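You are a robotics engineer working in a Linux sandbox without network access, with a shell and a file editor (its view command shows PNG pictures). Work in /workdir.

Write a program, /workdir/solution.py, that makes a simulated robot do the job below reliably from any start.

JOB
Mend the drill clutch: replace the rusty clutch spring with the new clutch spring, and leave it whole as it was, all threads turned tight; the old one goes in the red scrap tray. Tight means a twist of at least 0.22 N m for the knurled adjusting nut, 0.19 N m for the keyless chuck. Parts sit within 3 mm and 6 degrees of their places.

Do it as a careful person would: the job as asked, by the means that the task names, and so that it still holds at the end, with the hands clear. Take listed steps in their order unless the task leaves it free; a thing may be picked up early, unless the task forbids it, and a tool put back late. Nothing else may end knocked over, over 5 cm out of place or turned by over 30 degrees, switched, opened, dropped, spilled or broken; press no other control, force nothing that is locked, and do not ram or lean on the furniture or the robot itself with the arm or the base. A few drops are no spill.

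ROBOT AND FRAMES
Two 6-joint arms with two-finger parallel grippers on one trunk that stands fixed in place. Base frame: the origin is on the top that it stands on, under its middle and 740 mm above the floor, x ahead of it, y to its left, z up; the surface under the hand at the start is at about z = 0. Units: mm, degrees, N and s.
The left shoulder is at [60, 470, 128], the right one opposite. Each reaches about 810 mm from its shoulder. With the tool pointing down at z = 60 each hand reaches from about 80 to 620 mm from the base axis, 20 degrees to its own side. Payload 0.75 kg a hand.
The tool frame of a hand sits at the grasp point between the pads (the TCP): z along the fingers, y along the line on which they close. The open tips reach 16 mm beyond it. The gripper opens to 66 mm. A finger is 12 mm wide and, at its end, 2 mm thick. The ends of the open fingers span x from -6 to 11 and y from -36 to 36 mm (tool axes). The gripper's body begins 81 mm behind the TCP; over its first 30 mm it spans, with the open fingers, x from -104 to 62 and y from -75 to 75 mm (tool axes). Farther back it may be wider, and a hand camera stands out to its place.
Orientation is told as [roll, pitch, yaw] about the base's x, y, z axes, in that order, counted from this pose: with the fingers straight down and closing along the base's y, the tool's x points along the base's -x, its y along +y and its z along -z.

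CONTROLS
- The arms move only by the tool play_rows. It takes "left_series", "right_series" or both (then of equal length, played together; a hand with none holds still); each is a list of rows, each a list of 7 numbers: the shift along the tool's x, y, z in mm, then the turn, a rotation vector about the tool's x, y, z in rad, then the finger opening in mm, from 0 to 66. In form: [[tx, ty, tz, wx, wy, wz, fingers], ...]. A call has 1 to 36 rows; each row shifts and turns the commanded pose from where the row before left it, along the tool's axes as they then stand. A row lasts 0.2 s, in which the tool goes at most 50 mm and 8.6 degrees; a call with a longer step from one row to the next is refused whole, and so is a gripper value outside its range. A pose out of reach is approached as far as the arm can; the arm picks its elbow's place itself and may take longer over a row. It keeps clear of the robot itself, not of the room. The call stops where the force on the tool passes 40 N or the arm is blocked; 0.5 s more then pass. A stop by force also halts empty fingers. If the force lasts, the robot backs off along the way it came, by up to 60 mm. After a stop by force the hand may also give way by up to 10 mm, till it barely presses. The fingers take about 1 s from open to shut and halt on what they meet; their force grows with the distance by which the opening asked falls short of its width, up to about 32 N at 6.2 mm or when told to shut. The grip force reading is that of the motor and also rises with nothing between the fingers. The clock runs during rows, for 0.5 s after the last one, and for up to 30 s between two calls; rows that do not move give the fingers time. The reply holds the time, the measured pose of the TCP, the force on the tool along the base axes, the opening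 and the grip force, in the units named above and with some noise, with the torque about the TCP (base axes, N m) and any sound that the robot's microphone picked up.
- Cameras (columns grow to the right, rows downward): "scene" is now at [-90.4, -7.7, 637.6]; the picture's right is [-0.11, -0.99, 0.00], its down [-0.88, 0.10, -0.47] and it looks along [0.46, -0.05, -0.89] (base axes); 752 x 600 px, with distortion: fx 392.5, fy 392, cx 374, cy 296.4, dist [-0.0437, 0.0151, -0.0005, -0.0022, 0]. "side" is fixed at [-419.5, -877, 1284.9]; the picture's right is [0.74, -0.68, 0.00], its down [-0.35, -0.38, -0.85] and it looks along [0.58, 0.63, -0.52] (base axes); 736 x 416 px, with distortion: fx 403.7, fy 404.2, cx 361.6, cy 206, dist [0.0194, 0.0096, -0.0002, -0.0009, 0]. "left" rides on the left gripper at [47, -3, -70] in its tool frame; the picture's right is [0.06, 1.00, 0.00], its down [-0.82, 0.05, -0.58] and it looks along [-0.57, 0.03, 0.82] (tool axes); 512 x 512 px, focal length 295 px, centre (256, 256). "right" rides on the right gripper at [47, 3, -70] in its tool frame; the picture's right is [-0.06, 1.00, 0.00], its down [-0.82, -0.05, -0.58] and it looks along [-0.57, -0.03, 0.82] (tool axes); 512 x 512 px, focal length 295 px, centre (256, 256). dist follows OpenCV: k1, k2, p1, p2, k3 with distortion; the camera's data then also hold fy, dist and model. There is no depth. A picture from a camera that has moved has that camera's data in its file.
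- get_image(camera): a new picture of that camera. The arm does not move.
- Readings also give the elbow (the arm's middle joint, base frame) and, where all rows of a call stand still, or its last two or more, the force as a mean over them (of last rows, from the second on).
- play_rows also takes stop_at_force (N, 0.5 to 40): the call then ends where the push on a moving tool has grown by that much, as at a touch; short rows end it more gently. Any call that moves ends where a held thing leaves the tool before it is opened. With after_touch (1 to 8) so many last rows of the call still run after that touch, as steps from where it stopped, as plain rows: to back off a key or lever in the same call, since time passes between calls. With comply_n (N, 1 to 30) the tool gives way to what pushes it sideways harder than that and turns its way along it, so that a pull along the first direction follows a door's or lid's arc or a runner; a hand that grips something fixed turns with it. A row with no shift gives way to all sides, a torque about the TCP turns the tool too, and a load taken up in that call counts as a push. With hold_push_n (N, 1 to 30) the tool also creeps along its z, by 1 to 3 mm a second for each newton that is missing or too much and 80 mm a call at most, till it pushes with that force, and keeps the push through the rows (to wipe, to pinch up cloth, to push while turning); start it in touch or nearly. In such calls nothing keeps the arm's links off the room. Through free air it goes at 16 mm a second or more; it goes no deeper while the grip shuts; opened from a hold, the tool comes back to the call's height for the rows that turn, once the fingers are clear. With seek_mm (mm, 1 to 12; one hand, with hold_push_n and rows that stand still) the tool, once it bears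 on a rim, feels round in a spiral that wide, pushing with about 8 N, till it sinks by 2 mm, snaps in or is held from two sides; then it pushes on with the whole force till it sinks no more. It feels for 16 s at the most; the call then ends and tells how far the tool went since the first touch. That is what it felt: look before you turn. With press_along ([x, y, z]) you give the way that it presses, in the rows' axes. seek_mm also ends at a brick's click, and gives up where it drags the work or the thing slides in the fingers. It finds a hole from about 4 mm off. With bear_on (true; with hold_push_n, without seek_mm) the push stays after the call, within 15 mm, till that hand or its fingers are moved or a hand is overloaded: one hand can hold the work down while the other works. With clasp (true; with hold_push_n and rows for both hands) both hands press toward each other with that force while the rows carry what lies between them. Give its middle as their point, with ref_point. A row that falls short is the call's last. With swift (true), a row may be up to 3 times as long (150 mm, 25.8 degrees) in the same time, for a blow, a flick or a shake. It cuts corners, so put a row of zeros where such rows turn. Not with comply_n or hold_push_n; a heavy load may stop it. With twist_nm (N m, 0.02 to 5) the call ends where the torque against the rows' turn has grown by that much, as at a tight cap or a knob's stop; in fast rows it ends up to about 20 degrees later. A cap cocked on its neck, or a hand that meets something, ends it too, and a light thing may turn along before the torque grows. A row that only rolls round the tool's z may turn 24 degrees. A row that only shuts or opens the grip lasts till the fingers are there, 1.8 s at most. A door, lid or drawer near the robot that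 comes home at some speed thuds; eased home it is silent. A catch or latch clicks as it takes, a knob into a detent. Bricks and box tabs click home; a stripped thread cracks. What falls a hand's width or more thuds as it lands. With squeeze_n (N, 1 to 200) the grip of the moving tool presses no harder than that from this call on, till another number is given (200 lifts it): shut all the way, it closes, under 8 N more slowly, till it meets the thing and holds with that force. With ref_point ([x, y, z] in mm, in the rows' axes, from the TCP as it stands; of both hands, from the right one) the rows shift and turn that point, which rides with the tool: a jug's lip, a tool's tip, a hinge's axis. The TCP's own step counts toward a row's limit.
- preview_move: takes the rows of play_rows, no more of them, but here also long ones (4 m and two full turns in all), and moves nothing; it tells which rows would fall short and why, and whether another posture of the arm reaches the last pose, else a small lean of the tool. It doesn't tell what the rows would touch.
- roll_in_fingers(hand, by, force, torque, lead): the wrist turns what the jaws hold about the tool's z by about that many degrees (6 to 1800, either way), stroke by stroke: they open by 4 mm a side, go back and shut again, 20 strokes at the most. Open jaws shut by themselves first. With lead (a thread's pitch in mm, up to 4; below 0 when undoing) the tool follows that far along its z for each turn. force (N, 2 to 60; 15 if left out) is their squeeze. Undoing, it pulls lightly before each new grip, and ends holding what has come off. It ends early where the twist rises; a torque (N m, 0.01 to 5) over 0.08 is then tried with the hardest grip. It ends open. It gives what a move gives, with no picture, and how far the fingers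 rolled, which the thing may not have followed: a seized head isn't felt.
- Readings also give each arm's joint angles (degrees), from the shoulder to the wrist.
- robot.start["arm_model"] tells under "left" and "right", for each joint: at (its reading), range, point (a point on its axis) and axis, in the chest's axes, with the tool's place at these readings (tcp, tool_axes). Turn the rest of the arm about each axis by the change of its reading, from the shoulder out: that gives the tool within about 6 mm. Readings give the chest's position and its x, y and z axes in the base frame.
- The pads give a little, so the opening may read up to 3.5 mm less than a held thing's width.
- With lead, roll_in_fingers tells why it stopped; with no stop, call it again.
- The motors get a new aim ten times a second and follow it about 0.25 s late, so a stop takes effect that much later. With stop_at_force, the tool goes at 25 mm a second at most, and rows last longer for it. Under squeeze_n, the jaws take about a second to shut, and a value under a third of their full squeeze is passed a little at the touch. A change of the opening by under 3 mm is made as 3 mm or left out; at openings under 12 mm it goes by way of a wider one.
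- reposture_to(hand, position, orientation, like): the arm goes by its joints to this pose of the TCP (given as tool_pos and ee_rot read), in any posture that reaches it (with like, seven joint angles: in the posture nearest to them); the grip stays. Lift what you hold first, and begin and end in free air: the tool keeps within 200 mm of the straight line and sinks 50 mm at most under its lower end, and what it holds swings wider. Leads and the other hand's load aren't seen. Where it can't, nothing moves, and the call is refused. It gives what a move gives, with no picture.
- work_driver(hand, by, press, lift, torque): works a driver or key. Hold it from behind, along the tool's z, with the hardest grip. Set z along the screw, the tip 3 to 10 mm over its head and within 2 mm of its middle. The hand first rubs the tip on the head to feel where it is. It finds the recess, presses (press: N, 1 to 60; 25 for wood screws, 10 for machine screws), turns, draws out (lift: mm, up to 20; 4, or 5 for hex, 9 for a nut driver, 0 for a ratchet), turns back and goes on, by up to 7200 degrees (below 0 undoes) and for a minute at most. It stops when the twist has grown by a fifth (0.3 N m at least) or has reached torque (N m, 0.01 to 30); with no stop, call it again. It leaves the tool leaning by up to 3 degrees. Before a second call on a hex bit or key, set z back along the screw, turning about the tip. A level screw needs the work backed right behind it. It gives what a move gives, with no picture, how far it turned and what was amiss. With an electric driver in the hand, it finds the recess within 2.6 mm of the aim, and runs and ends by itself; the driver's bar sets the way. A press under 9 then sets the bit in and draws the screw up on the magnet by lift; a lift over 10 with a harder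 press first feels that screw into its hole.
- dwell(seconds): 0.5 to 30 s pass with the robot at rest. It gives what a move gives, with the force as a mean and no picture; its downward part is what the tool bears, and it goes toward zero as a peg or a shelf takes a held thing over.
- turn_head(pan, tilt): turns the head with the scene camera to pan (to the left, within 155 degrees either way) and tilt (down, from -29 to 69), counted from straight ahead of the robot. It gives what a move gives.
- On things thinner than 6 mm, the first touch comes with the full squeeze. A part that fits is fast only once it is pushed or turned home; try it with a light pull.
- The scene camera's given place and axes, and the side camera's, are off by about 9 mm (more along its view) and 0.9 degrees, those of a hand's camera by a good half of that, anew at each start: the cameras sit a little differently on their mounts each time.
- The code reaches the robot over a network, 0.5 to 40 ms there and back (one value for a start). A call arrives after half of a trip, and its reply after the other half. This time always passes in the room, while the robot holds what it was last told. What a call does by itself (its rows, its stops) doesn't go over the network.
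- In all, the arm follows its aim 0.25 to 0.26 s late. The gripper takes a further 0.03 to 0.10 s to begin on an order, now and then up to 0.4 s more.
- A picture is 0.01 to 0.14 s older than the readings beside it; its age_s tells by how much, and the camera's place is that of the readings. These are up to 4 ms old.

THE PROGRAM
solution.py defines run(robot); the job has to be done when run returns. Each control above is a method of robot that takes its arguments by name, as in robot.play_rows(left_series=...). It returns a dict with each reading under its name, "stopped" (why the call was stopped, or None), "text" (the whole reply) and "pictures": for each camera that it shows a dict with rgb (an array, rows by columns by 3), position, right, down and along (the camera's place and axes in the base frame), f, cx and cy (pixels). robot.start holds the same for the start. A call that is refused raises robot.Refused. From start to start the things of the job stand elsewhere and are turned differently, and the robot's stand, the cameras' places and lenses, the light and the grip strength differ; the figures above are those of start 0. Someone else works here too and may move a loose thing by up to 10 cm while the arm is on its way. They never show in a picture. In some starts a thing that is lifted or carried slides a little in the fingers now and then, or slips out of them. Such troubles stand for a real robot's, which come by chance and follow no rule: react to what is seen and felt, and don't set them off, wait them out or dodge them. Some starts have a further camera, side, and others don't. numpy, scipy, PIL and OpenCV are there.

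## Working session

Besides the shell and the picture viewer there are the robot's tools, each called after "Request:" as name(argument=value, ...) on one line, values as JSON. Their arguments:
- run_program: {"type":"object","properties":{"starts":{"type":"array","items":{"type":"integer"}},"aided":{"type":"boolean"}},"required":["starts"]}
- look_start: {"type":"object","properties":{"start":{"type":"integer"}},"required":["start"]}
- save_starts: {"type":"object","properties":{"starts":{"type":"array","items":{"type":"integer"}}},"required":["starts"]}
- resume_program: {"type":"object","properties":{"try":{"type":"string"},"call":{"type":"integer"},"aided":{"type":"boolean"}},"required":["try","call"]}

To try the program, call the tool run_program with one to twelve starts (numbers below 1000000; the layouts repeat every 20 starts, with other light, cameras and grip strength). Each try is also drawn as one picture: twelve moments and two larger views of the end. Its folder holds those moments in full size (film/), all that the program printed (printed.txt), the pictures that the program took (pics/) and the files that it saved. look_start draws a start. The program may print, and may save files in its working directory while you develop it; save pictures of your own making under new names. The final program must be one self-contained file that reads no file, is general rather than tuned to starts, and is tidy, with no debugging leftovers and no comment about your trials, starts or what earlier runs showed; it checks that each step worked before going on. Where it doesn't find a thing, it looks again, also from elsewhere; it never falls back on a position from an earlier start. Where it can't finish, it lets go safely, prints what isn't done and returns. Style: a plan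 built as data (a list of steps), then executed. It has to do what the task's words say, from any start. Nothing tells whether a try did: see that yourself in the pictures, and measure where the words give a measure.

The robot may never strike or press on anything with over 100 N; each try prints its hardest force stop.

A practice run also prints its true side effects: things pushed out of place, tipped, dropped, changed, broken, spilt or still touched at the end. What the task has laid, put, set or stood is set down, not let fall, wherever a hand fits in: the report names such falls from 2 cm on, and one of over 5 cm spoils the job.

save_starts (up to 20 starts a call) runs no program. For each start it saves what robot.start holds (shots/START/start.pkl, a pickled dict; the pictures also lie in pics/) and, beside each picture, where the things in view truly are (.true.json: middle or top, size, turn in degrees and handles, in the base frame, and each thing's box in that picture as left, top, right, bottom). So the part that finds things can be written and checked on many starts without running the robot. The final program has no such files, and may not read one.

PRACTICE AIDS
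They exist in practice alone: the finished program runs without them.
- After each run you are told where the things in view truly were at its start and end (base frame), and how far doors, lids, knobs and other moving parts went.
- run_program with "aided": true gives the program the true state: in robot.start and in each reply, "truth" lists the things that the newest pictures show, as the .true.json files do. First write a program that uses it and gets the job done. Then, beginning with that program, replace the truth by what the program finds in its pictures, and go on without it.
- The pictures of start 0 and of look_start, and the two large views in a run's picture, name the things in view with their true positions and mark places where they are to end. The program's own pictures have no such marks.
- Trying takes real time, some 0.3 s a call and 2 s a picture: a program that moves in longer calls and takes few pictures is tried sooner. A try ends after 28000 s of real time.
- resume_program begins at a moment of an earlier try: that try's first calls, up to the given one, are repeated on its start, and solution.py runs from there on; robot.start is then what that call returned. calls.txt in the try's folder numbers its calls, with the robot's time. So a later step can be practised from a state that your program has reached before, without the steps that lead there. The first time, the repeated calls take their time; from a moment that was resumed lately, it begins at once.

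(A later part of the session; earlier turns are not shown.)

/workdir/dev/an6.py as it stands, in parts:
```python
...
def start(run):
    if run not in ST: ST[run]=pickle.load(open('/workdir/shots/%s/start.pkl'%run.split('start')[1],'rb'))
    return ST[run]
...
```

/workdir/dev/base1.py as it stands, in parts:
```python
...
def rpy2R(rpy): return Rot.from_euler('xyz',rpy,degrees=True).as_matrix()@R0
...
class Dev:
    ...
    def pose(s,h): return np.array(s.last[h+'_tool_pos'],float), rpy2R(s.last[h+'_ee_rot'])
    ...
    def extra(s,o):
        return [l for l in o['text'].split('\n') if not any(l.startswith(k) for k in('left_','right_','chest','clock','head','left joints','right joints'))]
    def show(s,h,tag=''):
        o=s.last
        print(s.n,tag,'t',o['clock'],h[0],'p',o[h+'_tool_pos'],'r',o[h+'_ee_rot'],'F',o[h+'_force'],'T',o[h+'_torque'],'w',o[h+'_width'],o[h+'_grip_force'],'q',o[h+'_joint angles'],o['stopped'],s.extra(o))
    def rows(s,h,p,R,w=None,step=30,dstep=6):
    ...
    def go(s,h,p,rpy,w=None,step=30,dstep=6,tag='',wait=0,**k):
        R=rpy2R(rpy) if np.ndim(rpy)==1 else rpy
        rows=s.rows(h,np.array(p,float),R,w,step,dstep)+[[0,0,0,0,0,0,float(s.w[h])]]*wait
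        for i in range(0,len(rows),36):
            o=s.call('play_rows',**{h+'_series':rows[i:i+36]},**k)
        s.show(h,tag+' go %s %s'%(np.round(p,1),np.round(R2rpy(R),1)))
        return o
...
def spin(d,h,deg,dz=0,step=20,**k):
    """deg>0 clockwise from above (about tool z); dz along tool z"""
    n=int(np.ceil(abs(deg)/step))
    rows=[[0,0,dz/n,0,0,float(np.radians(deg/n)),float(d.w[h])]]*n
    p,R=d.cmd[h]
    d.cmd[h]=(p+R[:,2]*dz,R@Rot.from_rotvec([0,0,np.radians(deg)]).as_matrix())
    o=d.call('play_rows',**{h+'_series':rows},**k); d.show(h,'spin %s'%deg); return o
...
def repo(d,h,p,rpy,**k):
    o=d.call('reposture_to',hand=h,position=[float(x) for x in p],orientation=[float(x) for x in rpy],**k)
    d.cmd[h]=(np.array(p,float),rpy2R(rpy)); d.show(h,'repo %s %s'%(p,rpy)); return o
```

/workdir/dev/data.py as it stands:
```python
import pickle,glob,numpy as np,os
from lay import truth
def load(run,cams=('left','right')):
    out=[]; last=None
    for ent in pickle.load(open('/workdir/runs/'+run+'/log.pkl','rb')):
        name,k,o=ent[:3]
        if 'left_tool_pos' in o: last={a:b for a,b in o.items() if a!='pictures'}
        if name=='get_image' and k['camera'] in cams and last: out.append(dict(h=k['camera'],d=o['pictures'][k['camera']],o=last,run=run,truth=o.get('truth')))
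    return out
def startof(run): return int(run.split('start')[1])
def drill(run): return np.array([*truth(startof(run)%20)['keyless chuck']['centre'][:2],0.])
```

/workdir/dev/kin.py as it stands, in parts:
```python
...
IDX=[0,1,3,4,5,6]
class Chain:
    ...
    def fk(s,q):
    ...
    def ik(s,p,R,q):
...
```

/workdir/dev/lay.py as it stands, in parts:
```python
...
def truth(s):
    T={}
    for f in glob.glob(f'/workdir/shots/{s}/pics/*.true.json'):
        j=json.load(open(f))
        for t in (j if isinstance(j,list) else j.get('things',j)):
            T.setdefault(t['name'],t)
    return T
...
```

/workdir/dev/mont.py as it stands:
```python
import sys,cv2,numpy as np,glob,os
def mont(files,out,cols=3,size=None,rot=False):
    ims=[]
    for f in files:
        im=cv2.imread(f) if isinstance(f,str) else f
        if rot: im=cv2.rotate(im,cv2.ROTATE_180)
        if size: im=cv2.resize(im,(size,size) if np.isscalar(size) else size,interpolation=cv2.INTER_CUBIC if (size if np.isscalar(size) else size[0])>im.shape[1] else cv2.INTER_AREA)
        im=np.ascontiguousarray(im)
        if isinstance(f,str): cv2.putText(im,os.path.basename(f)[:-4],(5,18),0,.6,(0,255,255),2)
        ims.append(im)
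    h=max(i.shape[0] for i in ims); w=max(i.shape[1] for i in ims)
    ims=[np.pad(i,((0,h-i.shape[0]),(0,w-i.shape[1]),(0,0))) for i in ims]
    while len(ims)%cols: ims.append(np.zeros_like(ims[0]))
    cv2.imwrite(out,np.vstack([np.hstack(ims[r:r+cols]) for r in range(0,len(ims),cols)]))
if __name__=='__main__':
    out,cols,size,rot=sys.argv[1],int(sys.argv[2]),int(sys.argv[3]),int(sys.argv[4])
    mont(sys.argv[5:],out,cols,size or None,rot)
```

View /workdir/pics/a.png

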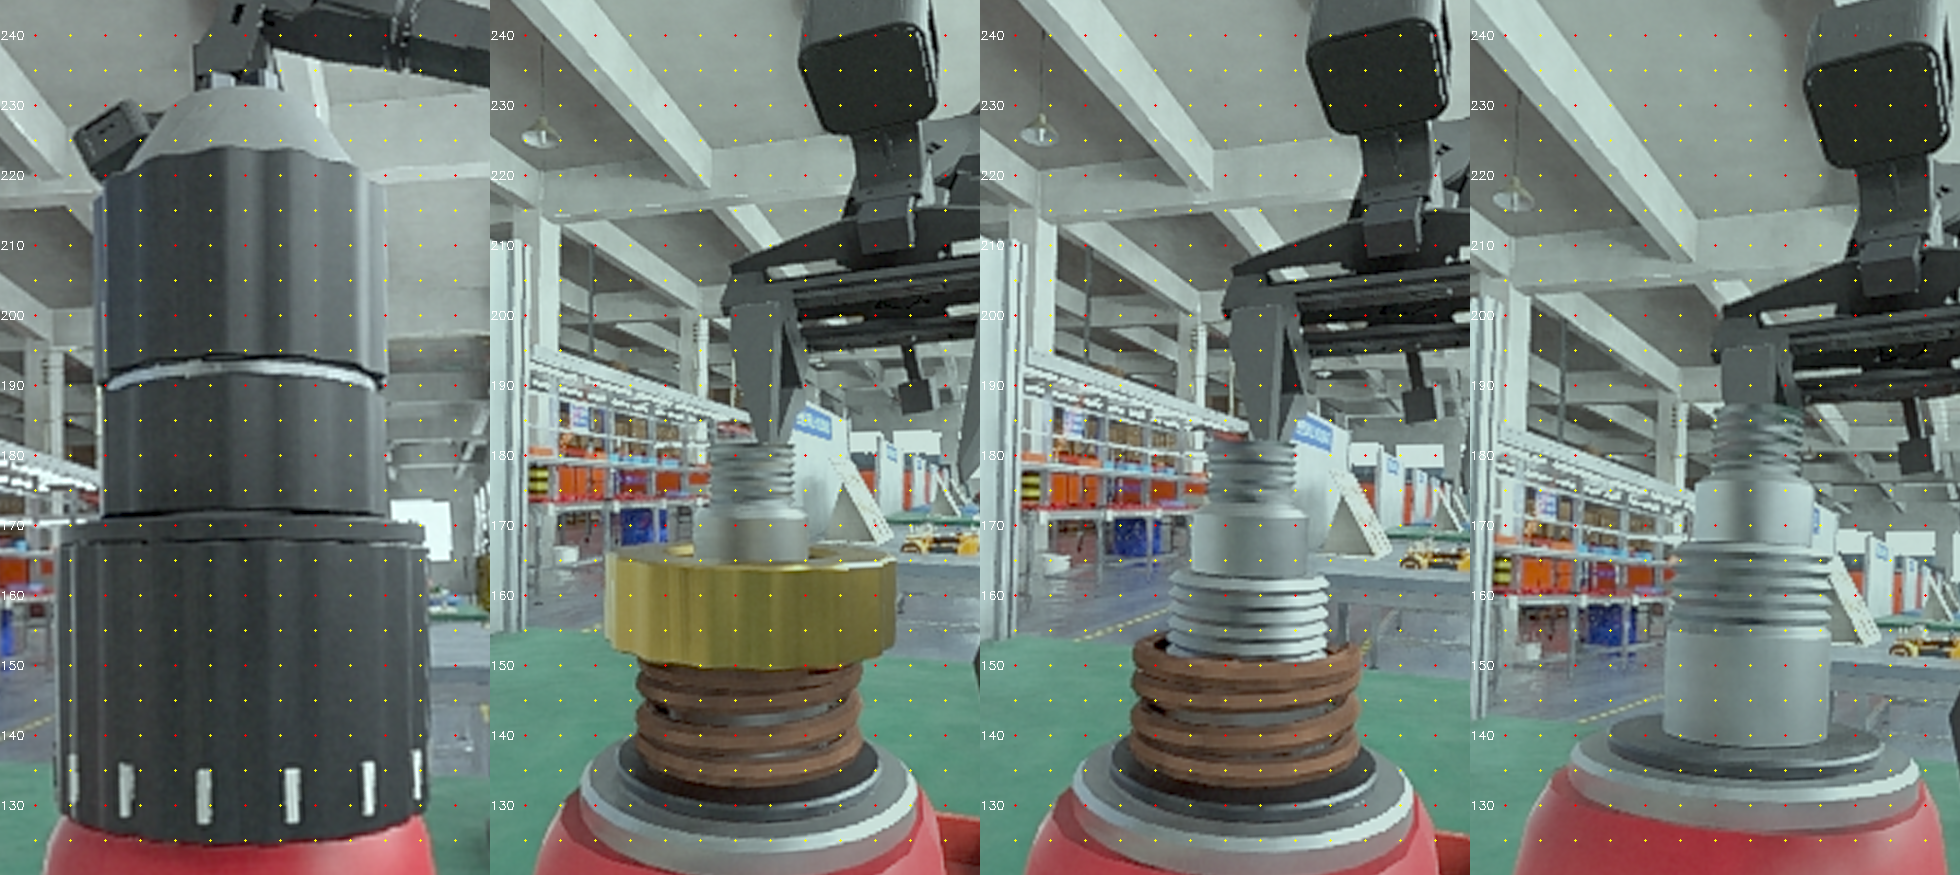

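```bash
cd /workdir/dev; python3 - <<'E'
import pickle,numpy as np,glob,collections
from lay import truth
np.set_printoptions(precision=2,suppress=True,linewidth=200)
for s in range(20):
    st=pickle.load(open(f'../shots/{s}/start.pkl','rb')); p=st['pictures']['scene']; T=truth(s)
    g=lambda k:[int(v) for v in (T[k].get('centre') or T[k].get('top'))[:2]] if k in T else None
    print(s,p['rgb'].shape[:2],int(p['f']),p.get('model'),np.array(p.get('dist',[0]))[:2],np.array(p['position']).round(),list(st['pictures'])[3:],'D',g('keyless chuck'),'S',g('clutch spring'),[(g(k),int(T[k]['yaw'])) for k in T if 'leaf' in k],np.round(st['left_tool_pos']),np.round(st['right_tool_pos']))
print(p.keys(),st['arm_model']['left'])
print(T)
c=collections.Counter()
for f in glob.glob('../runs/019*/log.pkl'):
    for n,k,o,_ in pickle.load(open(f,'rb')):
        for l in o['text'].split('\n'):
            if not l.startswith(('left_','right_','chest','clock','head','left joints','right joints')) and n!='get_image': c[f[12:19]+' '+l[:230]]+=1
for k,v in list(c.items())[:14]: print(v,k)
E
```

```text
0 (600, 752) 392 radial [-0.04  0.02] [-90.  -8. 638.] ['side'] D [230, 0] S [145, 151] [([473, 371], -79)] [301. 470. 324.] [ 300. -470.  325.]
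1 (600, 752) 340 radial [-0.04  0.02] [-90. -32. 644.] ['side'] D [280, -100] S [220, 87] [] [301. 470. 325.] [ 259. -242.  388.]
2 (600, 752) 370 radial [-0.04  0.02] [-91.  -4. 637.] ['side'] D [180, 100] S [220, 258] [([454, 416], -91)] [271. 318. 388.] [ 301. -470.  325.]
3 (600, 752) 406 radial [-0.04  0.02] [-84. -16. 645.] ['side'] D [180, -50] S [162, 99] [([523, 180], -83)] [300. 469. 325.] [ 287. -206.  387.]
4 (600, 752) 343 radial [-0.04  0.02] [-89.   6. 639.] ['side'] D [280, 0] S [240, 191] [([482, 367], -91)] [301. 470. 325.] [ 301. -470.  325.]
5 (600, 752) 300 radial [-0.04  0.02] [-100.    2.  630.] ['side'] D [180, 100] S [246, 335] [([458, 399], -95)] [249. 337. 389.] [ 300. -470.  325.]
6 (600, 752) 626 radial [-0.04  0.02] [-1810.   192.  1514.] ['side'] D [130, -50] S [128, 177] [([408, 240], -106)] [301. 470. 325.] [ 291. -302.  388.]
7 (600, 752) 481 radial [-0.04  0.02] [-879.   11. 1464.] ['side'] D [180, 50] S [275, 213] [([511, 344], -101)] [285. 210. 388.] [ 301. -470.  325.]
8 (600, 752) 445 radial [-0.04  0.02] [-276. -569. 1028.] ['side'] D [280, -100] S [407, 96] [] [300. 470. 325.] [ 288. -205.  387.]
9 (600, 752) 389 radial [-0.04  0.02] [-92. -18. 638.] ['side'] D [180, -100] S [151, 64] [([412, 230], -87)] [301. 470. 324.] [ 290. -302.  388.]
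10 (600, 752) 336 radial [-0.04  0.02] [-84.  18. 646.] ['side'] D [230, 50] S [330, 254] [([585, 335], -79)] [274. 224. 388.] [ 301. -470.  325.]
11 (600, 752) 297 radial [-0.04  0.02] [-100.   10.  630.] ['side'] D [180, 100] S [202, 289] [([459, 392], -94)] [250. 336. 389.] [ 300. -470.  325.]
12 (600, 752) 317 radial [-0.04  0.02] [-87. -16. 642.] ['side'] D [280, 50] S [336, 266] [([603, 349], -82)] [301. 470. 325.] [ 300. -470.  325.]
13 (600, 752) 364 radial [-0.04  0.02] [-89. -15. 640.] ['side'] D [280, 0] S [202, 156] [([499, 336], -100)] [301. 471. 325.] [ 301. -470.  325.]
14 (600, 752) 360 radial [-0.04  0.02] [-81. -16. 649.] ['side'] D [180, 0] S [244, 178] [([566, 195], -90)] [301. 470. 325.] [ 300. -470.  325.]
15 (600, 752) 361 radial [-0.04  0.02] [-86. -13. 642.] ['side'] D [230, 0] S [138, 169] [([527, 317], -79)] [301. 470. 325.] [ 301. -470.  325.]
16 (600, 752) 615 radial [-0.04  0.02] [-1100.  -180.  1589.] ['side'] D [230, 50] S [244, 224] [([503, 369], -100)] [300. 469. 325.] [ 300. -470.  325.]
17 (600, 752) 714 radial [-0.04  0.02] [ -224. -1556.  1472.] ['side'] D [230, 50] S [337, 224] [([579, 316], -81)] [300. 470. 325.] [ 301. -470.  325.]
18 (600, 752) 351 radial [-0.04  0.02] [-106.   27.  630.] ['side'] D [180, 100] S [118, 312] [([576, 276], -89)] [287. 305. 388.] [ 301. -470.  325.]
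19 (600, 752) 389 radial [-0.04  0.02] [-96.  -7. 633.] ['side'] D [180, 0] S [80, 178] [([510, 240], -70)] [301. 471. 325.] [ 301. -470.  325.]
dict_keys(['position', 'right', 'down', 'along', 'f', 'cx', 'cy', 'fy', 'dist', 'model', 'age_s', 'rgb']) {'at': [-0.18, -19.1, 0.0, 90.9, 0.03, 108.91, -0.18], 'range': [[-175.0, 175.0], [-104.0, 70.0], [0.0, 0.0], [2.0, 178.0], [-175.0, 175.0], [-105.0, 126.0], [-175.0, 175.0]], 'point': [[60.0, 470.0, -48.0], [60.0, 470.0, 0.0], [60.0, 470.0, 0.0], [18.1, 469.9, 303.0], [208.1, 470.5, 365.5], [303.1, 470.8, 396.7], [301.8, 470.7, 292.0]], 'axis': [[0.0, 0.0, -1.0], [-0.0032, 1.0, 0.0], [0.0, 0.0, 0.0], [-0.0032, 1.0, 0.0], [-0.9499, -0.003, -0.3124], [-0.003, 1.0, -0.0004], [0.0123, 0.0005, 0.9999]], 'slides': [False, False, False, False, False, False, False], 'tcp': [300.7, 470.7, 197.0], 'tool_axes': [[-0.9999, -0.0008, 0.0115], [-0.0008, 1.0, -0.0005], [-0.0115, -0.0005, -0.9999]]}
{'clutch spring': {'name': 'clutch spring', 'centre': [80.0, 178.0, 12.0], 'size': [32.0, 32.0, 16.0], 'yaw': -64.0, 'tilt': 0, 'foot_top_z': [4.0, 20.0]}, 'clutch collar': {'name': 'clutch collar', 'centre': [180.0, 0.0, 154.0], 'size': [53.0, 53.0, 39.0], 'yaw': -90.0, 'tilt': 0, 'foot_top_z': [134.0, 173.0]}, 'keyless chuck': {'name': 'keyless chuck', 'centre': [180.0, 0.0, 206.0], 'size': [42.0, 42.0, 63.0], 'yaw': -90.0, 'tilt': 0, 'foot_top_z': [174.0, 237.0]}, 'red scrap tray': {'name': 'red scrap tray', 'top': [190.0, -200.0, 4.0], 'size': [122.0, 102.0], 'yaw': -90.0}, 'leaflet': {'name': 'leaflet', 'centre': [510.0, 240.0, 133.0], 'size': [420.0, 193.0, 265.0], 'yaw': -70.0, 'tilt': 0, 'foot_top_z': [0.0, 265.0], 'box': [552, 69, 567, 92]}, 'scrap tray': {'name': 'scrap tray', 'centre': [190.0, -200.0, 13.0], 'size': [130.0, 110.0, 25.0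], 'yaw': -90.0, 'tilt': 0, 'foot_top_z': [0.0, 25.0]}}
1 start19 left hand out of reach, approached as far as the arm can: row 3 (row 3: joint 6 at its end (1 is at the shoulder); short by 1.0 mm and 7.0 degrees)
1 start19 left hand out of reach, approached as far as the arm can: row 12 (row 12: joint 6 at its end (1 is at the shoulder); short by 2.0 mm and 5.0 degrees)
1 start19 left hand out of reach, approached as far as the arm can: row 3 (row 3: joint 6 at its end (1 is at the shoulder); short by 23.0 mm and 5.0 degrees)
1 start19 left hand out of reach, approached as far as the arm can: row 1 (row 1: the arm is stretched; short by 6.0 mm and 1.0 degrees)
1 start19 left hand out of reach, approached as far as the arm can: row 1 (row 1: the arm is stretched; short by 14.0 mm and 6.0 degrees)
1 start19 right hand out of reach, approached as far as the arm can: row 3 (row 3: joint 6 at its end (1 is at the shoulder); short by 1.0 mm and 7.0 degrees)
1 start19 right hand out of reach, approached as far as the arm can: row 12 (row 12: joint 6 at its end (1 is at the shoulder); short by 2.0 mm and 5.0 degrees)
1 start19 right hand out of reach, approached as far as the arm can: row 1 (row 1: joint 6 at its end (1 is at the shoulder); short by 27.0 mm and 4.0 degrees)
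1 start19 right hand out of reach, approached as far as the arm can: row 2 (row 2: the arm is stretched; short by 18.0 mm and 7.0 degrees)
1 start2/ left hand out of reach, approached as far as the arm can: row 3 (row 3: joint 6 at its end (1 is at the shoulder); short by 1.0 mm and 7.0 degrees)
1 start2/ left hand out of reach, approached as far as the arm can: row 12 (row 12: joint 6 at its end (1 is at the shoulder); short by 2.0 mm and 4.0 degrees)
1 start2/ left hand out of reach, approached as far as the arm can: row 4 (row 4: joint 6 at its end (1 is at the shoulder); short by 21.0 mm and 5.0 degrees)
1 start2/ right hand out of reach, approached as far as the arm can: row 3 (row 3: joint 6 at its end (1 is at the shoulder); short by 1.0 mm and 7.0 degrees)
1 start2/ right hand out of reach, approached as far as the arm can: row 12 (row 12: joint 6 at its end (1 is at the shoulder); short by 3.0 mm and 7.0 degrees)
```

```bash
mkdir -p /workdir/src; cd /workdir; cat dev/base1.py dev/kin.py > /tmp/b.py; cat > /tmp/run.py <<'E'
def run(robot):
    d=Dev(robot); rng=np.random.default_rng(int(abs(robot.start['left_force'][0])*100))
    out=[]
    for h,sg in(('left',1),('right',-1)):
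        ch=Chain(robot.start,h); S=np.array([60,470*sg])
        def rd(): return ch.ik(*d.pose(h),np.array(d.last[h+'_joint angles'])[IDX])
        def step(q,tag,**k):
            p,R,_=ch.fk(q); d.go(h,p,R,**k); out.append((h,tag,q.copy(),rd(),d.last['clock'],d.last[h+'_force'],d.last[h+'_torque']))
        d.show=lambda *a:None
        for r,z,az in((260,60,-85*sg),(400,250,-80*sg),(500,200,-105*sg))[(h=='left')*1:]:
            u=np.array([np.cos(np.radians(az)),np.sin(np.radians(az))])
            if r>450: az=100*sg; u=np.array([np.cos(np.radians(az)),np.sin(np.radians(az))])
            if r==400 and h=='left': z=275
            if r==400: z=275
            if r==260: r=220; z=90
            P=S+r*u
            if r>450: P=S+r*np.array([np.cos(np.radians(160)),sg*np.sin(np.radians(160))]); az=160*sg; z=215
            if r>450: repo(d,h,[*(S+[-300,sg*100]),300],[0,0,az])
            repo(d,h,[*P,z+(25 if r>450 else 20)],[0,0,az])
            q0=ch.ik(np.array([*P,z]),rpy2R([0,0,az]),rd()); step(q0,'down'); q=q0.copy()
            for i in range(24):
                if i%6==5: step(q,'wait',wait=5); continue
                q=q0+np.clip(.6*(q-q0)+rng.normal(size=6)*[.3,.8,.6,.7,.5,.5],-2.5,2.5)
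                step(q,'rnd')
            q1=q.copy()
            for a in(120,-120,0): q1[5]=q[5]+a; p,R,_=ch.fk(q1); spin(d,h,-(q1[5]-out[-1][2][5])); out.append((h,'roll',q1.copy(),rd(),d.last['clock'],d.last[h+'_force'],d.last[h+'_torque']))
            for dz in(25,20,15,10,5,0,-5,-10,-5,0,5,10): step(ch.ik(np.array([*P,z+dz]),rpy2R([0,0,az]),q0),'z%d'%dz)
            if r>450: repo(d,h,[*(S+[-300,sg*100]),300],[0,0,az])
            else: d.go(h,[*P,300],[0,0,az])
        repo(d,h,[300,470*sg,325],[0,0,0])
    pickle.dump(out,open('lag.pkl','wb')); print(len(out),{t for o in d.log for t in d.extra(o[2])})
E
cat /tmp/b.py /tmp/run.py > solution.py; python3 -c "import ast;ast.parse(open('solution.py').read())"
```

```text
(no output)
```

View /workdir/start0/pics/000_side.png

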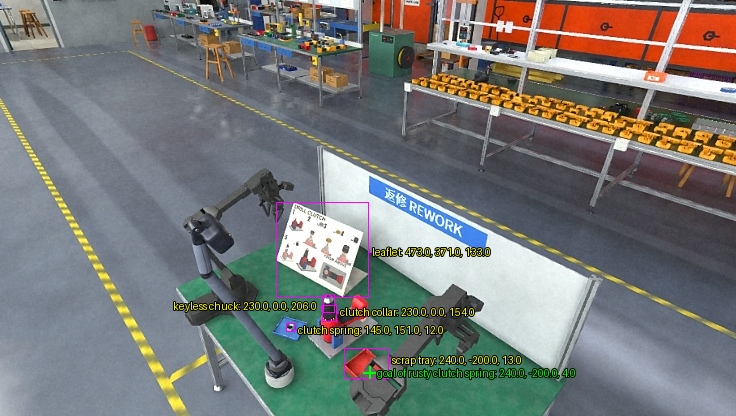

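```bash
cd /workdir; python3 - <<'E'
s=open('/tmp/run.py').read()
a=s.index("        for r,z,az in"); b=s.index("            q0=ch.ik")
s=s[:a]+"""        az=115*sg; u=np.array([np.cos(np.radians(az)),np.sin(np.radians(az))])
        repo(d,h,[*(S+300*u),300],[0,0,az])
        for r,z in((300,70),(400,200),(510,190)):
            P=S+r*u
            repo(d,h,[*P,z+35],[0,0,az])
"""+s[b:]
a=s.index("            if r>450: repo"); b=s.index("        repo(d,h,[300,470")
s=s[:a]+"        repo(d,h,[*(S+300*u),300],[0,0,az])\n"+s[b:]
open('/tmp/run.py','w').write(s)
E
cat /tmp/b.py /tmp/run.py > solution.py; tail -28 solution.py
```

```text
            q+=np.degrees(np.clip(d,-.2,.2))
            if np.abs(d).max()<1e-6: break
        return q
def run(robot):
    d=Dev(robot); rng=np.random.default_rng(int(abs(robot.start['left_force'][0])*100))
    out=[]
    for h,sg in(('left',1),('right',-1)):
        ch=Chain(robot.start,h); S=np.array([60,470*sg])
        def rd(): return ch.ik(*d.pose(h),np.array(d.last[h+'_joint angles'])[IDX])
        def step(q,tag,**k):
            p,R,_=ch.fk(q); d.go(h,p,R,**k); out.append((h,tag,q.copy(),rd(),d.last['clock'],d.last[h+'_force'],d.last[h+'_torque']))
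        d.show=lambda *a:None
        az=115*sg; u=np.array([np.cos(np.radians(az)),np.sin(np.radians(az))])
        repo(d,h,[*(S+300*u),300],[0,0,az])
        for r,z in((300,70),(400,200),(510,190)):
            P=S+r*u
            repo(d,h,[*P,z+35],[0,0,az])
            q0=ch.ik(np.array([*P,z]),rpy2R([0,0,az]),rd()); step(q0,'down'); q=q0.copy()
            for i in range(24):
                if i%6==5: step(q,'wait',wait=5); continue
                q=q0+np.clip(.6*(q-q0)+rng.normal(size=6)*[.3,.8,.6,.7,.5,.5],-2.5,2.5)
                step(q,'rnd')
            q1=q.copy()
            for a in(120,-120,0): q1[5]=q[5]+a; p,R,_=ch.fk(q1); spin(d,h,-(q1[5]-out[-1][2][5])); out.append((h,'roll',q1.copy(),rd(),d.last['clock'],d.last[h+'_force'],d.last[h+'_torque']))
            for dz in(25,20,15,10,5,0,-5,-10,-5,0,5,10): step(ch.ik(np.array([*P,z+dz]),rpy2R([0,0,az]),q0),'z%d'%dz)
        repo(d,h,[*(S+300*u),300],[0,0,az])
        repo(d,h,[300,470*sg,325],[0,0,0])
    pickle.dump(out,open('lag.pkl','wb')); print(len(out),{t for o in d.log for t in d.extra(o[2])})
```

Request:
run_program(starts=[0,1,2,6,13], aided=true)

```text
start 0: the program ran to its end; ended at 253 s after 252 calls; force stops 0; side effects: none; picture: runs/020_start0/film.png
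truly, at the start (base frame, mm): clutch spring middle [145.0, 151.0, 12.0], turned -62.0 degrees; clutch collar middle [230.0, 0.0, 154.0], turned -90.0 degrees; keyless chuck middle [230.0, 0.0, 206.0], turned -90.0 degrees; red scrap tray top [240.0, -200.0, 4.0], turned -90.0 degrees; leaflet middle [473.0, 371.0, 133.0], turned -79.0 degrees; scrap tray middle [240.0, -200.0, 13.0], turned -90.0 degrees
truly, at the end (base frame, mm): clutch spring middle [145.0, 151.0, 12.0], turned -62.0 degrees; clutch collar middle [230.0, 0.0, 154.0], turned -90.0 degrees; keyless chuck middle [230.0, 0.0, 206.0], turned -90.0 degrees; red scrap tray top [240.0, -200.0, 4.0], turned -90.0 degrees; leaflet middle [473.0, 371.0, 133.0], turned -79.0 degrees; scrap tray middle [240.0, -200.0, 13.0], turned -90.0 degrees
240 set()

start 1: the program ran to its end; ended at 250 s after 252 calls; force stops 0; side effects: none; picture: runs/020_start1/film.png
truly, at the start (base frame, mm): clutch spring middle [220.0, 87.0, 12.0], turned -72.0 degrees; clutch collar middle [280.0, -100.0, 154.0], turned -90.0 degrees; keyless chuck middle [280.0, -100.0, 206.0], turned -90.0 degrees; red scrap tray top [290.0, -300.0, 4.0], turned -90.0 degrees; scrap tray middle [290.0, -300.0, 13.0], turned -90.0 degrees
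truly, at the end (base frame, mm): clutch spring middle [220.0, 87.0, 12.0], turned -72.0 degrees; clutch collar middle [280.0, -100.0, 154.0], turned -90.0 degrees; keyless chuck middle [280.0, -100.0, 206.0], turned -90.0 degrees; red scrap tray top [290.0, -300.0, 4.0], turned -90.0 degrees; scrap tray middle [290.0, -300.0, 13.0], turned -90.0 degrees
240 set()

start 2: the program ran to its end; ended at 250 s after 252 calls; force stops 0; side effects: none; picture: runs/020_start2/film.png
truly, at the start (base frame, mm): clutch spring middle [220.0, 258.0, 12.0], turned -108.0 degrees; clutch collar middle [180.0, 100.0, 154.0], turned -90.0 degrees; keyless chuck middle [180.0, 100.0, 206.0], turned -90.0 degrees; red scrap tray top [190.0, -100.0, 4.0], turned -90.0 degrees; leaflet middle [454.0, 416.0, 133.0], turned -91.0 degrees; spares tray middle [220.0, 258.0, 6.0], turned -108.0 degrees
truly, at the end (base frame, mm): clutch spring middle [220.0, 258.0, 12.0], turned -108.0 degrees; clutch collar middle [180.0, 100.0, 154.0], turned -90.0 degrees; keyless chuck middle [180.0, 100.0, 206.0], turned -90.0 degrees; red scrap tray top [190.0, -100.0, 4.0], turned -90.0 degrees; leaflet middle [454.0, 416.0, 133.0], turned -91.0 degrees; spares tray middle [220.0, 258.0, 6.0], turned -108.0 degrees
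240 set()

start 6: the program ran to its end; ended at 258 s after 252 calls; force stops 0; side effects: none; picture: runs/020_start6/film.png
truly, at the start (base frame, mm): clutch spring middle [128.0, 177.0, 12.0], turned -117.0 degrees; clutch collar middle [130.0, -50.0, 154.0], turned -90.0 degrees; keyless chuck middle [130.0, -50.0, 206.0], turned -90.0 degrees; red scrap tray top [140.0, -250.0, 4.0], turned -90.0 degrees; leaflet middle [408.0, 240.0, 133.0], turned -106.0 degrees; scrap tray middle [140.0, -250.0, 13.0], turned -90.0 degrees
truly, at the end (base frame, mm): clutch spring middle [128.0, 177.0, 12.0], turned -117.0 degrees; clutch collar middle [130.0, -50.0, 154.0], turned -90.0 degrees; keyless chuck middle [130.0, -50.0, 206.0], turned -90.0 degrees; red scrap tray top [140.0, -250.0, 4.0], turned -90.0 degrees; leaflet middle [408.0, 240.0, 133.0], turned -106.0 degrees; scrap tray middle [140.0, -250.0, 13.0], turned -90.0 degrees
240 set()

start 13: the program ran to its end; ended at 249 s after 252 calls; force stops 0; side effects: none; picture: runs/020_start13/film.png
truly, at the start (base frame, mm): clutch spring middle [202.0, 156.0, 12.0], turned -93.0 degrees; clutch collar middle [280.0, 0.0, 154.0], turned -90.0 degrees; keyless chuck middle [280.0, 0.0, 206.0], turned -90.0 degrees; red scrap tray top [290.0, -200.0, 4.0], turned -90.0 degrees; leaflet middle [499.0, 336.0, 133.0], turned -100.0 degrees; scrap tray middle [290.0, -200.0, 13.0], turned -90.0 degrees
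truly, at the end (base frame, mm): clutch spring middle [202.0, 156.0, 12.0], turned -93.0 degrees; clutch collar middle [280.0, 0.0, 154.0], turned -90.0 degrees; keyless chuck middle [280.0, 0.0, 206.0], turned -90.0 degrees; red scrap tray top [290.0, -200.0, 4.0], turned -90.0 degrees; leaflet middle [499.0, 336.0, 133.0], turned -100.0 degrees; scrap tray middle [290.0, -200.0, 13.0], turned -90.0 degrees
240 set()
```

```bash
cd /workdir/dev; cat > an10.py <<'E'
import pickle,numpy as np,sys
np.set_printoptions(precision=2,suppress=True,linewidth=200)
L=pickle.load(open('../runs/020_start%s/lag.pkl'%sys.argv[1],'rb'))
a,b=int(sys.argv[2]),int(sys.argv[3])
for p,c in zip(L[a:b],L[a+1:b+1]):
    print('%-5s'%c[1],' |'.join('%5.2f %5.2f %5.2f'%(np.clip(c[2][j]-p[2][j],-9,9),np.clip(c[3][j]-p[3][j],-9,9),c[2][j]-c[3][j]) for j in range(5)))
E
python3 an10.py 0 79 119; python3 - <<'E'
import pickle,numpy as np
np.set_printoptions(precision=2,suppress=True,linewidth=200)
for s in(0,1,2,6,13):
    L=pickle.load(open('../runs/020_start%s/lag.pkl'%s,'rb'))
    for k in range(6):
        B=L[40*k:40*k+25]; C=np.array([b[2] for b in B]); Q=np.array([b[3] for b in B]); lag=(C-Q)[1:]; d=np.diff(Q,axis=0)
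        f=lambda m,j:np.median(lag[m,j]) if m.any() else np.nan
        print(s,B[0][0][0],k%3,' | '.join('%5.2f %5.2f'%(f(d[:,j]<-.12,j),f(d[:,j]>.12,j)) for j in range(6)))
E
```

```text
down  -0.00 -0.11  0.09 | 9.00  9.00 -2.15 |-9.00 -9.00  0.07 |-0.00 -0.01 -0.09 | 9.00  9.00 -0.12
rnd    0.38  0.33  0.14 |-0.95 -1.17 -1.93 |-0.87  0.22 -1.02 | 0.61  0.31  0.21 | 0.33 -0.15  0.36
rnd   -0.44 -0.12 -0.18 |-0.69 -0.62 -2.00 | 0.47 -0.21 -0.34 |-0.63 -0.19 -0.23 | 0.35  0.53  0.19
rnd   -0.34 -0.45 -0.06 | 0.41 -0.14 -1.45 |-0.30  0.21 -0.84 |-0.04 -0.11 -0.16 |-0.51 -0.16 -0.16
rnd   -0.21 -0.01 -0.26 |-0.26  0.12 -1.83 | 0.06 -0.46 -0.33 |-1.58 -1.82  0.07 |-0.37 -0.05 -0.48
rnd    0.35 -0.05  0.14 |-0.02  0.01 -1.86 |-0.87 -0.26 -0.94 | 1.99  1.72  0.35 | 0.46  0.03 -0.04
wait   0.00 -0.01  0.15 | 0.00 -0.25 -1.62 | 0.00  0.27 -1.20 | 0.00  0.10  0.25 | 0.00 -0.22  0.18
rnd    0.08  0.03  0.21 | 0.56  0.08 -1.14 |-0.16 -0.58 -0.79 |-1.24 -0.81 -0.18 |-0.20  0.01 -0.02
rnd    0.04  0.07  0.18 |-0.39  0.04 -1.58 | 0.00 -0.23 -0.56 | 0.39  0.00  0.22 | 0.18  0.08  0.07
rnd   -0.33 -0.12 -0.04 | 1.19 -0.05 -0.34 | 0.82  0.84 -0.58 |-1.11 -0.81 -0.08 |-0.65 -0.69  0.12
rnd    0.12 -0.02  0.10 |-1.18  0.08 -1.60 | 0.29 -0.12 -0.16 | 0.78  0.71 -0.01 | 0.35  0.24  0.23
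rnd   -0.04  0.03  0.03 | 0.32 -0.12 -1.16 | 0.42  0.31 -0.05 | 0.35  0.10  0.24 | 0.62  0.50  0.35
wait   0.00  0.01  0.02 | 0.00  0.02 -1.18 | 0.00  0.01 -0.06 | 0.00 -0.00  0.24 | 0.00  0.07  0.28
rnd   -0.16 -0.03 -0.11 | 0.37  0.03 -0.84 | 0.18  0.12 -0.00 | 1.22  1.01  0.46 |-0.10  0.16  0.01
rnd   -0.44 -0.50 -0.05 | 0.15 -0.01 -0.68 |-0.18  0.04 -0.23 | 0.43  0.91 -0.02 |-0.36 -0.12 -0.23
rnd    0.08 -0.02  0.05 |-0.56  0.06 -1.30 | 0.11  0.31 -0.42 |-0.79 -0.80 -0.01 |-0.57 -0.98  0.18
rnd    0.34  0.16  0.22 | 0.33 -0.08 -0.89 | 0.43  0.60 -0.59 |-1.15 -1.01 -0.15 | 0.40 -0.03  0.61
rnd    0.03  0.06  0.19 |-0.19  0.03 -1.12 | 0.43  0.16 -0.32 |-1.62 -1.61 -0.16 |-0.10  0.10  0.41
wait   0.00 -0.03  0.22 | 0.00 -0.05 -1.07 | 0.00  0.32 -0.64 | 0.00 -0.00 -0.16 | 0.00  0.03  0.38
rnd    0.81  0.90  0.13 | 1.47  0.63 -0.22 | 0.22  0.21 -0.64 | 1.48  1.12  0.19 | 0.42  0.47  0.33
rnd    0.05  0.04  0.15 | 0.29  0.10 -0.03 |-0.80 -0.13 -1.32 |-0.65 -0.40 -0.05 |-0.86 -0.77  0.24
rnd   -0.08 -0.02  0.08 | 0.26  0.60 -0.37 |-1.06 -1.43 -0.95 | 1.36  1.09  0.22 |-0.03  0.12  0.09
rnd    0.18  0.18  0.09 |-0.74  0.01 -1.11 |-0.41 -0.42 -0.94 | 0.45  0.50  0.16 | 0.47  0.31  0.25
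rnd   -0.07 -0.00  0.02 | 0.73 -0.05 -0.34 | 0.21  0.06 -0.79 | 0.53  0.40  0.29 |-0.18 -0.01  0.08
wait   0.00  0.01  0.01 | 0.00  0.15 -0.49 | 0.00 -0.20 -0.59 | 0.00 -0.00  0.29 | 0.00  0.15 -0.07
roll   0.00 -0.02  0.03 | 0.00 -0.06 -0.43 | 0.00  0.10 -0.69 | 0.00  0.30 -0.01 | 0.00 -0.29  0.22
roll   0.00 -0.01  0.04 | 0.00  0.07 -0.50 | 0.00 -0.10 -0.59 | 0.00 -0.03  0.03 | 0.00  0.12  0.10
roll   0.00  0.01  0.03 | 0.00  0.09 -0.59 | 0.00 -0.07 -0.52 | 0.00  0.02  0.00 | 0.00  0.25 -0.15
z25   -0.35 -0.19 -0.13 | 0.54  0.49 -0.55 |-6.69 -6.64 -0.56 |-0.78 -0.69 -0.09 | 6.39  6.33 -0.09
z20    0.00 -0.02 -0.11 |-0.43 -0.00 -0.97 | 1.73  1.06  0.10 | 0.00  0.00 -0.10 |-1.30 -0.96 -0.43
z15    0.00  0.02 -0.13 |-0.37 -0.02 -1.32 | 1.62  2.06 -0.35 | 0.00  0.00 -0.10 |-1.25 -1.55 -0.14
z10    0.00 -0.04 -0.09 |-0.32  0.02 -1.66 | 1.52  1.28 -0.10 | 0.00  0.00 -0.10 |-1.21 -1.20 -0.14
z5     0.00  0.02 -0.10 |-0.27 -0.00 -1.93 | 1.44  1.30  0.04 | 0.00  0.00 -0.10 |-1.17 -1.20 -0.11
z0     0.00 -0.02 -0.08 |-0.23  0.02 -2.18 | 1.37  1.15  0.26 | 0.00 -0.00 -0.10 |-1.13 -0.97 -0.28
z-5    0.00  0.01 -0.09 |-0.20  0.01 -2.40 | 1.30  0.90  0.67 | 0.00  0.00 -0.10 |-1.11 -0.81 -0.57
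z-10   0.00 -0.00 -0.09 |-0.17 -0.12 -2.44 | 1.24  1.17  0.74 | 0.00 -0.00 -0.10 |-1.08 -1.05 -0.60
z-5   -0.00  0.01 -0.11 | 0.17 -0.07 -2.20 |-1.24  0.04 -0.54 |-0.00 -0.10 -0.00 | 1.08  0.43  0.04
z0    -0.00 -0.00 -0.10 | 0.20 -0.08 -1.93 |-1.30 -1.06 -0.78 |-0.00 -0.00 -0.00 | 1.11  0.94  0.21
z5    -0.00 -0.03 -0.07 | 0.23 -0.05 -1.65 |-1.37 -1.04 -1.12 |-0.00 -0.00  0.00 | 1.13  0.98  0.36
z10   -0.00  0.02 -0.09 | 0.27  0.01 -1.39 |-1.44 -1.81 -0.75 |-0.00  0.00  0.00 | 1.17  1.29  0.24
0 l 0 -0.11  0.04 | -1.29 -0.23 | -0.70  0.08 | -0.07  0.19 | -0.11  0.11 | -0.04 -0.14
0 l 1 -0.17  0.06 | -1.59 -0.31 | -0.92  0.10 | -0.04  0.17 | -0.24  0.18 | -0.13 -0.09
0 l 2 -0.06  0.14 | -1.62 -0.37 | -0.69 -0.59 | -0.12  0.21 |  0.18  0.23 | -0.20  0.23
0 r 0 -0.11  0.12 | -1.26 -0.09 | -0.83  0.02 |  0.04  0.27 | -0.13  0.02 | -0.26 -0.18
0 r 1 -0.10  0.17 | -1.53 -0.15 | -0.96 -0.21 | -0.11  0.07 | -0.17  0.16 |  0.00  0.34
0 r 2 -0.10  0.31 | -1.88 -0.41 | -1.07 -0.61 | -0.10  0.26 |  0.13  0.23 | -0.14  0.22
1 l 0 -0.21  0.11 | -1.09 -0.14 | -0.70 -0.04 | -0.19  0.18 | -0.02  0.14 | -0.11  0.12
1 l 1 -0.17  0.07 | -1.43 -0.03 | -0.85 -0.18 | -0.11  0.20 |  0.18  0.20 | -0.03  0.11
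1 l 2 -0.13  0.13 | -1.79   nan | -0.66 -0.41 | -0.05  0.21 |  0.09  0.16 |  0.01  0.03
1 r 0 -0.09  0.18 | -1.12 -0.18 | -0.85  0.05 | -0.18  0.16 | -0.22 -0.03 |  0.08  0.07
1 r 1 -0.13  0.15 | -1.42  0.05 | -0.93 -0.35 | -0.16  0.18 | -0.15  0.37 | -0.04 -0.07
1 r 2 -0.10  0.16 | -1.90 -0.35 | -0.78 -0.45 | -0.18  0.25 |  0.04  0.26 | -0.00  0.08
2 l 0 -0.05  0.11 | -1.20 -0.24 | -0.71  0.03 | -0.08  0.12 | -0.10  0.01 |  0.16  0.13
2 l 1 -0.20  0.09 | -1.45 -0.12 | -0.88 -0.20 | -0.15  0.11 | -0.18  0.13 | -0.19  0.13
2 l 2 -0.10  0.22 | -1.81 -0.31 | -1.00 -0.31 | -0.20  0.02 |  0.27  0.13 | -0.15  0.11
2 r 0 -0.26 -0.04 | -1.24 -0.11 | -0.83 -0.15 | -0.02 -0.01 | -0.15  0.26 | -0.04 -0.09
2 r 1 -0.14  0.05 | -1.72 -0.10 | -0.63  0.10 | -0.06  0.26 | -0.18 -0.03 | -0.17  0.01
2 r 2 -0.18  0.13 | -2.04 -0.53 | -0.46  0.00 | -0.14  0.17 | -0.11  0.07 | -0.22  0.26
6 l 0 -0.14  0.18 | -1.11 -0.25 | -0.80 -0.15 | -0.23  0.28 | -0.19  0.07 | -0.02  0.12
6 l 1 -0.06  0.19 | -1.50 -0.39 | -0.73 -0.10 | -0.15  0.13 | -0.23  0.02 | -0.03  0.14
6 l 2 -0.11  0.16 | -1.55 -0.00 | -0.94 -0.93 | -0.08  0.25 |  0.16  0.31 | -0.24 -0.02
6 r 0 -0.11  0.20 | -1.08 -0.07 | -0.74 -0.05 |  0.01  0.13 | -0.21 -0.00 |  0.01  0.17
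6 r 1   nan  0.33 | -1.54 -0.41 | -0.69 -0.13 |  0.00  0.28 | -0.06  0.06 | -0.15  0.14
6 r 2 -0.17  0.22 | -1.89 -0.53 | -0.54 -0.16 | -0.10  0.18 | -0.13 -0.00 | -0.12 -0.00
13 l 0 -0.20  0.13 | -1.06  0.01 | -0.78 -0.05 | -0.18  0.23 | -0.15  0.02 | -0.18  0.01
13 l 1 -0.07  0.03 | -1.62 -0.02 | -0.63  0.04 | -0.28  0.17 | -0.12  0.15 | -0.16  0.17
13 l 2 -0.06  0.16 | -2.11 -0.40 | -0.22 -0.13 | -0.18  0.30 |  0.02 -0.10 |  0.07  0.07
13 r 0 -0.13 -0.02 | -1.22 -0.15 | -0.67  0.02 | -0.18  0.16 | -0.12  0.20 | -0.42  0.03
13 r 1 -0.15  0.04 | -1.62 -0.09 | -0.87 -0.10 | -0.09  0.16 | -0.10  0.08 | -0.19 -0.03
13 r 2 -0.07  0.10 | -1.91 -0.67 | -0.79 -0.29 | -0.20  0.17 | -0.06 -0.13 | -0.10  0.14
```

```bash
cd /workdir/dev; cat > an11.py <<'E'
import pickle,numpy as np
from kin import *
from scipy.optimize import least_squares
np.set_printoptions(precision=2,suppress=True,linewidth=200)
rows=[]
for s in(0,1,2,6,13):
    L=pickle.load(open('../runs/020_start%s/lag.pkl'%s,'rb')); st=pickle.load(open('../shots/%d/start.pkl'%s,'rb'))
    for i in range(1,240):
        if i%40==0: continue
        h=L[i][0]; ch=Chain(st,h); p,R,J=ch.fk(L[i][3]); S=np.array([60,470*(1 if h=='left' else -1)])
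        u=np.r_[p[:2]-S,0]; r=np.linalg.norm(u); u/=r; B=np.array([u,[-u[1],u[0],0],[0,0,1]])
        rows.append(dict(s=s,k=i//40%3,tag=L[i][1],c=L[i][2],c0=L[i-1][2],q=L[i][3],q0=L[i-1][3],r=r,J=B@J[:3]*np.pi/180))
A=lambda k:np.array([x[k] for x in rows])
c,q,q0,r,J,c0,tag,K=map(A,('c','q','q0','r','J','c0','tag','k'))
rr=(r[:,None]-400)/100
def pred(z):
    m,m1,w,w1,a=z.reshape(5,6)
    e=c-(m+m1*rr)-q0; hw=w+w1*rr
    return q0+e-np.clip(e,-hw,hw)*(1-a)
z0=np.r_[[0,-.8,-.4,0,0,0],np.zeros(6),[.15,.7,.35,.17,.15,.1],np.zeros(12)]
z=least_squares(lambda z:(pred(z)-q).ravel(),z0,loss='soft_l1',f_scale=.2).x
print(z.reshape(5,6)); print('joint sd',(pred(z)-q).std(0))
E=np.einsum('nij,nj->ni',J,pred(z)-q); E0=np.einsum('nij,nj->ni',J,c-z[:6]-z[6:12]*rr-q)
for k in range(3):
    for t in('rnd','wait','roll','z'):
        m=(K==k)&np.char.startswith(tag,t); print(k,t,'play',E[m].std(0),'mean only',E0[m].std(0),'moved',np.einsum('nij,nj->ni',J,q-q0)[m].std(0),(q-q0)[m].std(0))
E
python3 an11.py
```

```text
[[-0.   -0.88 -0.49  0.01  0.04  0.01]
 [ 0.02 -0.25 -0.06  0.01  0.03  0.03]
 [ 0.23  0.79  0.61  0.27  0.54  0.27]
 [-0.01  0.2   0.06 -0.01  0.04  0.02]
 [ 0.17  0.06  0.22  0.25  0.54  0.16]]
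joint sd [ 0.07  0.11  0.22  0.11  0.18 38.34]
0 rnd play [0.69 0.5  0.62] mean only [2.4  0.95 2.64] moved [2.77 2.27 3.04] [0.21 0.48 0.4  0.66 0.41 0.55]
0 wait play [0.4  0.31 0.36] mean only [1.97 0.83 2.19] moved [0.46 0.3  0.37] [0.06 0.06 0.07 0.08 0.07 0.07]
0 roll play [0.36 0.62 0.27] mean only [0.85 0.51 1.32] moved [0.61 0.77 0.39] [  0.1    0.09   0.09   0.19   0.16 169.12]
0 z play [0.7  0.34 0.67] mean only [2.32 0.81 4.2 ] moved [2.33 0.67 6.81] [0.08 0.74 0.74 0.12 1.76 0.22]
1 rnd play [0.62 0.6  0.87] mean only [1.84 1.22 4.26] moved [2.46 2.85 4.58] [0.22 0.52 0.48 0.65 0.44 0.46]
1 wait play [0.34 0.37 0.35] mean only [1.51 1.05 3.28] moved [0.43 0.32 0.48] [0.05 0.06 0.08 0.07 0.1  0.07]
1 roll play [0.48 0.54 0.37] mean only [0.81 0.5  2.28] moved [0.7  0.77 0.57] [  0.09   0.07   0.1    0.18   0.18 169.18]
1 z play [0.54 0.29 0.83] mean only [1.16 0.96 3.91] moved [1.52 1.08 7.31] [0.06 0.14 1.35 0.25 1.57 0.26]
2 rnd play [0.6  0.63 1.53] mean only [1.22 1.38 5.56] moved [1.82 3.24 4.38] [0.25 0.42 0.53 0.66 0.43 0.42]
2 wait play [0.39 0.38 0.77] mean only [0.95 1.24 5.11] moved [0.28 0.28 0.5 ] [0.03 0.07 0.12 0.09 0.09 0.05]
2 roll play [0.58 0.46 0.92] mean only [0.67 0.64 3.65] moved [0.71 0.61 1.07] [  0.05   0.14   0.27   0.13   0.24 169.14]
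2 z play [0.45 0.44 1.74] mean only [1.01 1.39 4.51] moved [ 1.05  1.27 10.37] [0.1  0.3  2.35 0.17 1.87 0.14]
```

```bash
cd /workdir/dev; cat > an12.py <<'E'
import pickle,numpy as np
from kin import *
np.set_printoptions(precision=2,suppress=True,linewidth=200)
for s in(0,1,2,6,13):
    L=pickle.load(open('../runs/020_start%s/lag.pkl'%s,'rb')); st=pickle.load(open('../shots/%d/start.pkl'%s,'rb'))
    X=[];Y=[]
    for b in range(6):
        B=L[40*b:40*b+40]; ch=Chain(st,B[0][0])
        lag=np.array([x[2]-x[3] for x in B]); tau=np.array([ch.fk(x[3])[2].T@np.r_[x[5],1000*np.array(x[6])]/1000 for x in B])
        lag[:,5]=np.clip(lag[:,5],-1,1)
        X.append(lag-lag.mean(0)); Y.append(tau-tau.mean(0))
    X=np.vstack(X);Y=np.vstack(Y)
    print(s,(X*Y).sum(0)/(X*X).sum(0),'corr',(X*Y).sum(0)/np.sqrt((X*X).sum(0)*(Y*Y).sum(0)),'sd tau',Y.std(0))
# contact data
from data import *
st=pickle.load(open('../shots/0/start.pkl','rb')); ch=Chain(st,'left')
for n,k,o,cmd in pickle.load(open('../runs/015_start0/log.pkl','rb')):
    if n!='play_rows' or o['left_tool_pos'][2]>170 or o['left_tool_pos'][1]>20: continue
    q=np.array(o['left_joint angles'])[IDX]; qc=ch.ik(*cmd['left'],q)
    print(np.array(o['left_tool_pos']),cmd['left'][0],qc-q,ch.fk(q)[2].T@np.r_[o['left_force'],1000*np.array(o['left_torque'])]/1000,o['left_force'])
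E
python3 an12.py
```

```text
0 [-0.46 -0.61 -3.82 -0.37  0.35 -0.01] corr [-0.3  -0.26 -0.77 -0.48  0.06 -0.05] sd tau [0.22 1.19 2.17 0.13 1.41 0.04]
1 [-0.4  -0.83 -3.44 -0.3   0.71 -0.02] corr [-0.27 -0.35 -0.72 -0.5   0.14 -0.13] sd tau [0.2  1.19 2.05 0.12 1.27 0.03]
2 [-0.34 -0.69 -2.95 -0.21  0.73 -0.02] corr [-0.23 -0.35 -0.67 -0.29  0.15 -0.19] sd tau [0.23 1.04 1.87 0.12 1.24 0.03]
6 [-0.39 -0.56 -3.38 -0.27  0.94 -0.02] corr [-0.27 -0.27 -0.65 -0.38  0.17 -0.17] sd tau [0.22 1.07 2.07 0.13 1.42 0.03]
13 [-0.34 -0.58 -3.19 -0.35  0.17 -0.01] corr [-0.21 -0.28 -0.64 -0.47  0.03 -0.1 ] sd tau [0.23 1.12 2.09 0.13 1.43 0.03]
[230.4  -0.2 168.4] [231.   1. 186.] [-0.13 -1.88 -0.22 -0.01  0.06 -0.27] [ 0.22 -1.17 -4.69  0.05 -3.65 -0.03] [6.4, -18.8, 4.5]
[230.1   0.7 163.2] [231.   1. 181.] [-0.13 -1.79 -0.49 -0.01  0.13 -0.27] [ 0.51 -0.54 -4.32  0.18 -3.57 -0.04] [5.8, -18.8, 3.1]
[230.5   0.7 159.4] [231.   1. 176.] [-0.03 -1.57 -0.49 -0.01  0.22 -0.27] [ 0.2  -0.91 -3.86  0.07 -2.93  0.02] [5.1, -15.3, 3.4]
[231.4   2.4 154.4] [231.   1. 171.] [ 0.07 -1.63 -0.54 -0.01 -0.07 -0.17] [ 0.08 -1.02 -4.29  0.04 -3.2   0.02] [5.9, -16.7, 3.6]
[231.4   2.4 154.2] [231.   1. 166.] [ 0.07 -1.27 -0.13 -0.01 -0.35 -0.07] [-0.11 -3.36 -4.89  0.02 -2.44  0.01] [5.0, -13.1, 8.1]
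[231.2   2.5 153.5] [231.   1. 161.] [ 0.07 -0.58 -0.45 -0.01 -0.02 -0.07] [-0.61 -4.66 -5.38 -0.24 -2.2   0.03] [5.3, -11.1, 10.4]
[231.2   2.5 153.4] [231.   1. 156.] [ 0.07 -0.37  0.09 -0.01 -0.47 -0.07] [ 0.19 -5.9  -4.79  0.09 -0.94 -0.  ] [1.8, -6.0, 12.7]
[231.1   2.6 153.3] [231.   1. 151.] [ 0.07  0.25  0.   -0.01 -0.3  -0.07] [-0.24 -7.73 -6.22 -0.1  -1.15  0.01] [3.1, -7.1, 16.7]
[231.1   2.6 153.2] [231.   1. 146.] [ 0.07  0.8   0.08 -0.01 -0.43 -0.07] [-0.48 -8.98 -6.12 -0.17 -0.39  0.05] [2.1, -3.2, 19.0]
[231.    2.6 153.1] [231.   1. 141.] [ 0.07  1.17  0.43 -0.01 -0.74 -0.07] [ -0.12 -10.56  -5.6   -0.03   0.9    0.  ] [-0.8, 2.9, 21.8]
[231.3   2.7 151.5] [231.   1. 136.] [ 0.07  1.45  0.55  0.09 -0.84  0.03] [  0.2  -12.49  -7.02   0.08   0.62   0.01] [-1.1, 1.8, 25.6]
```

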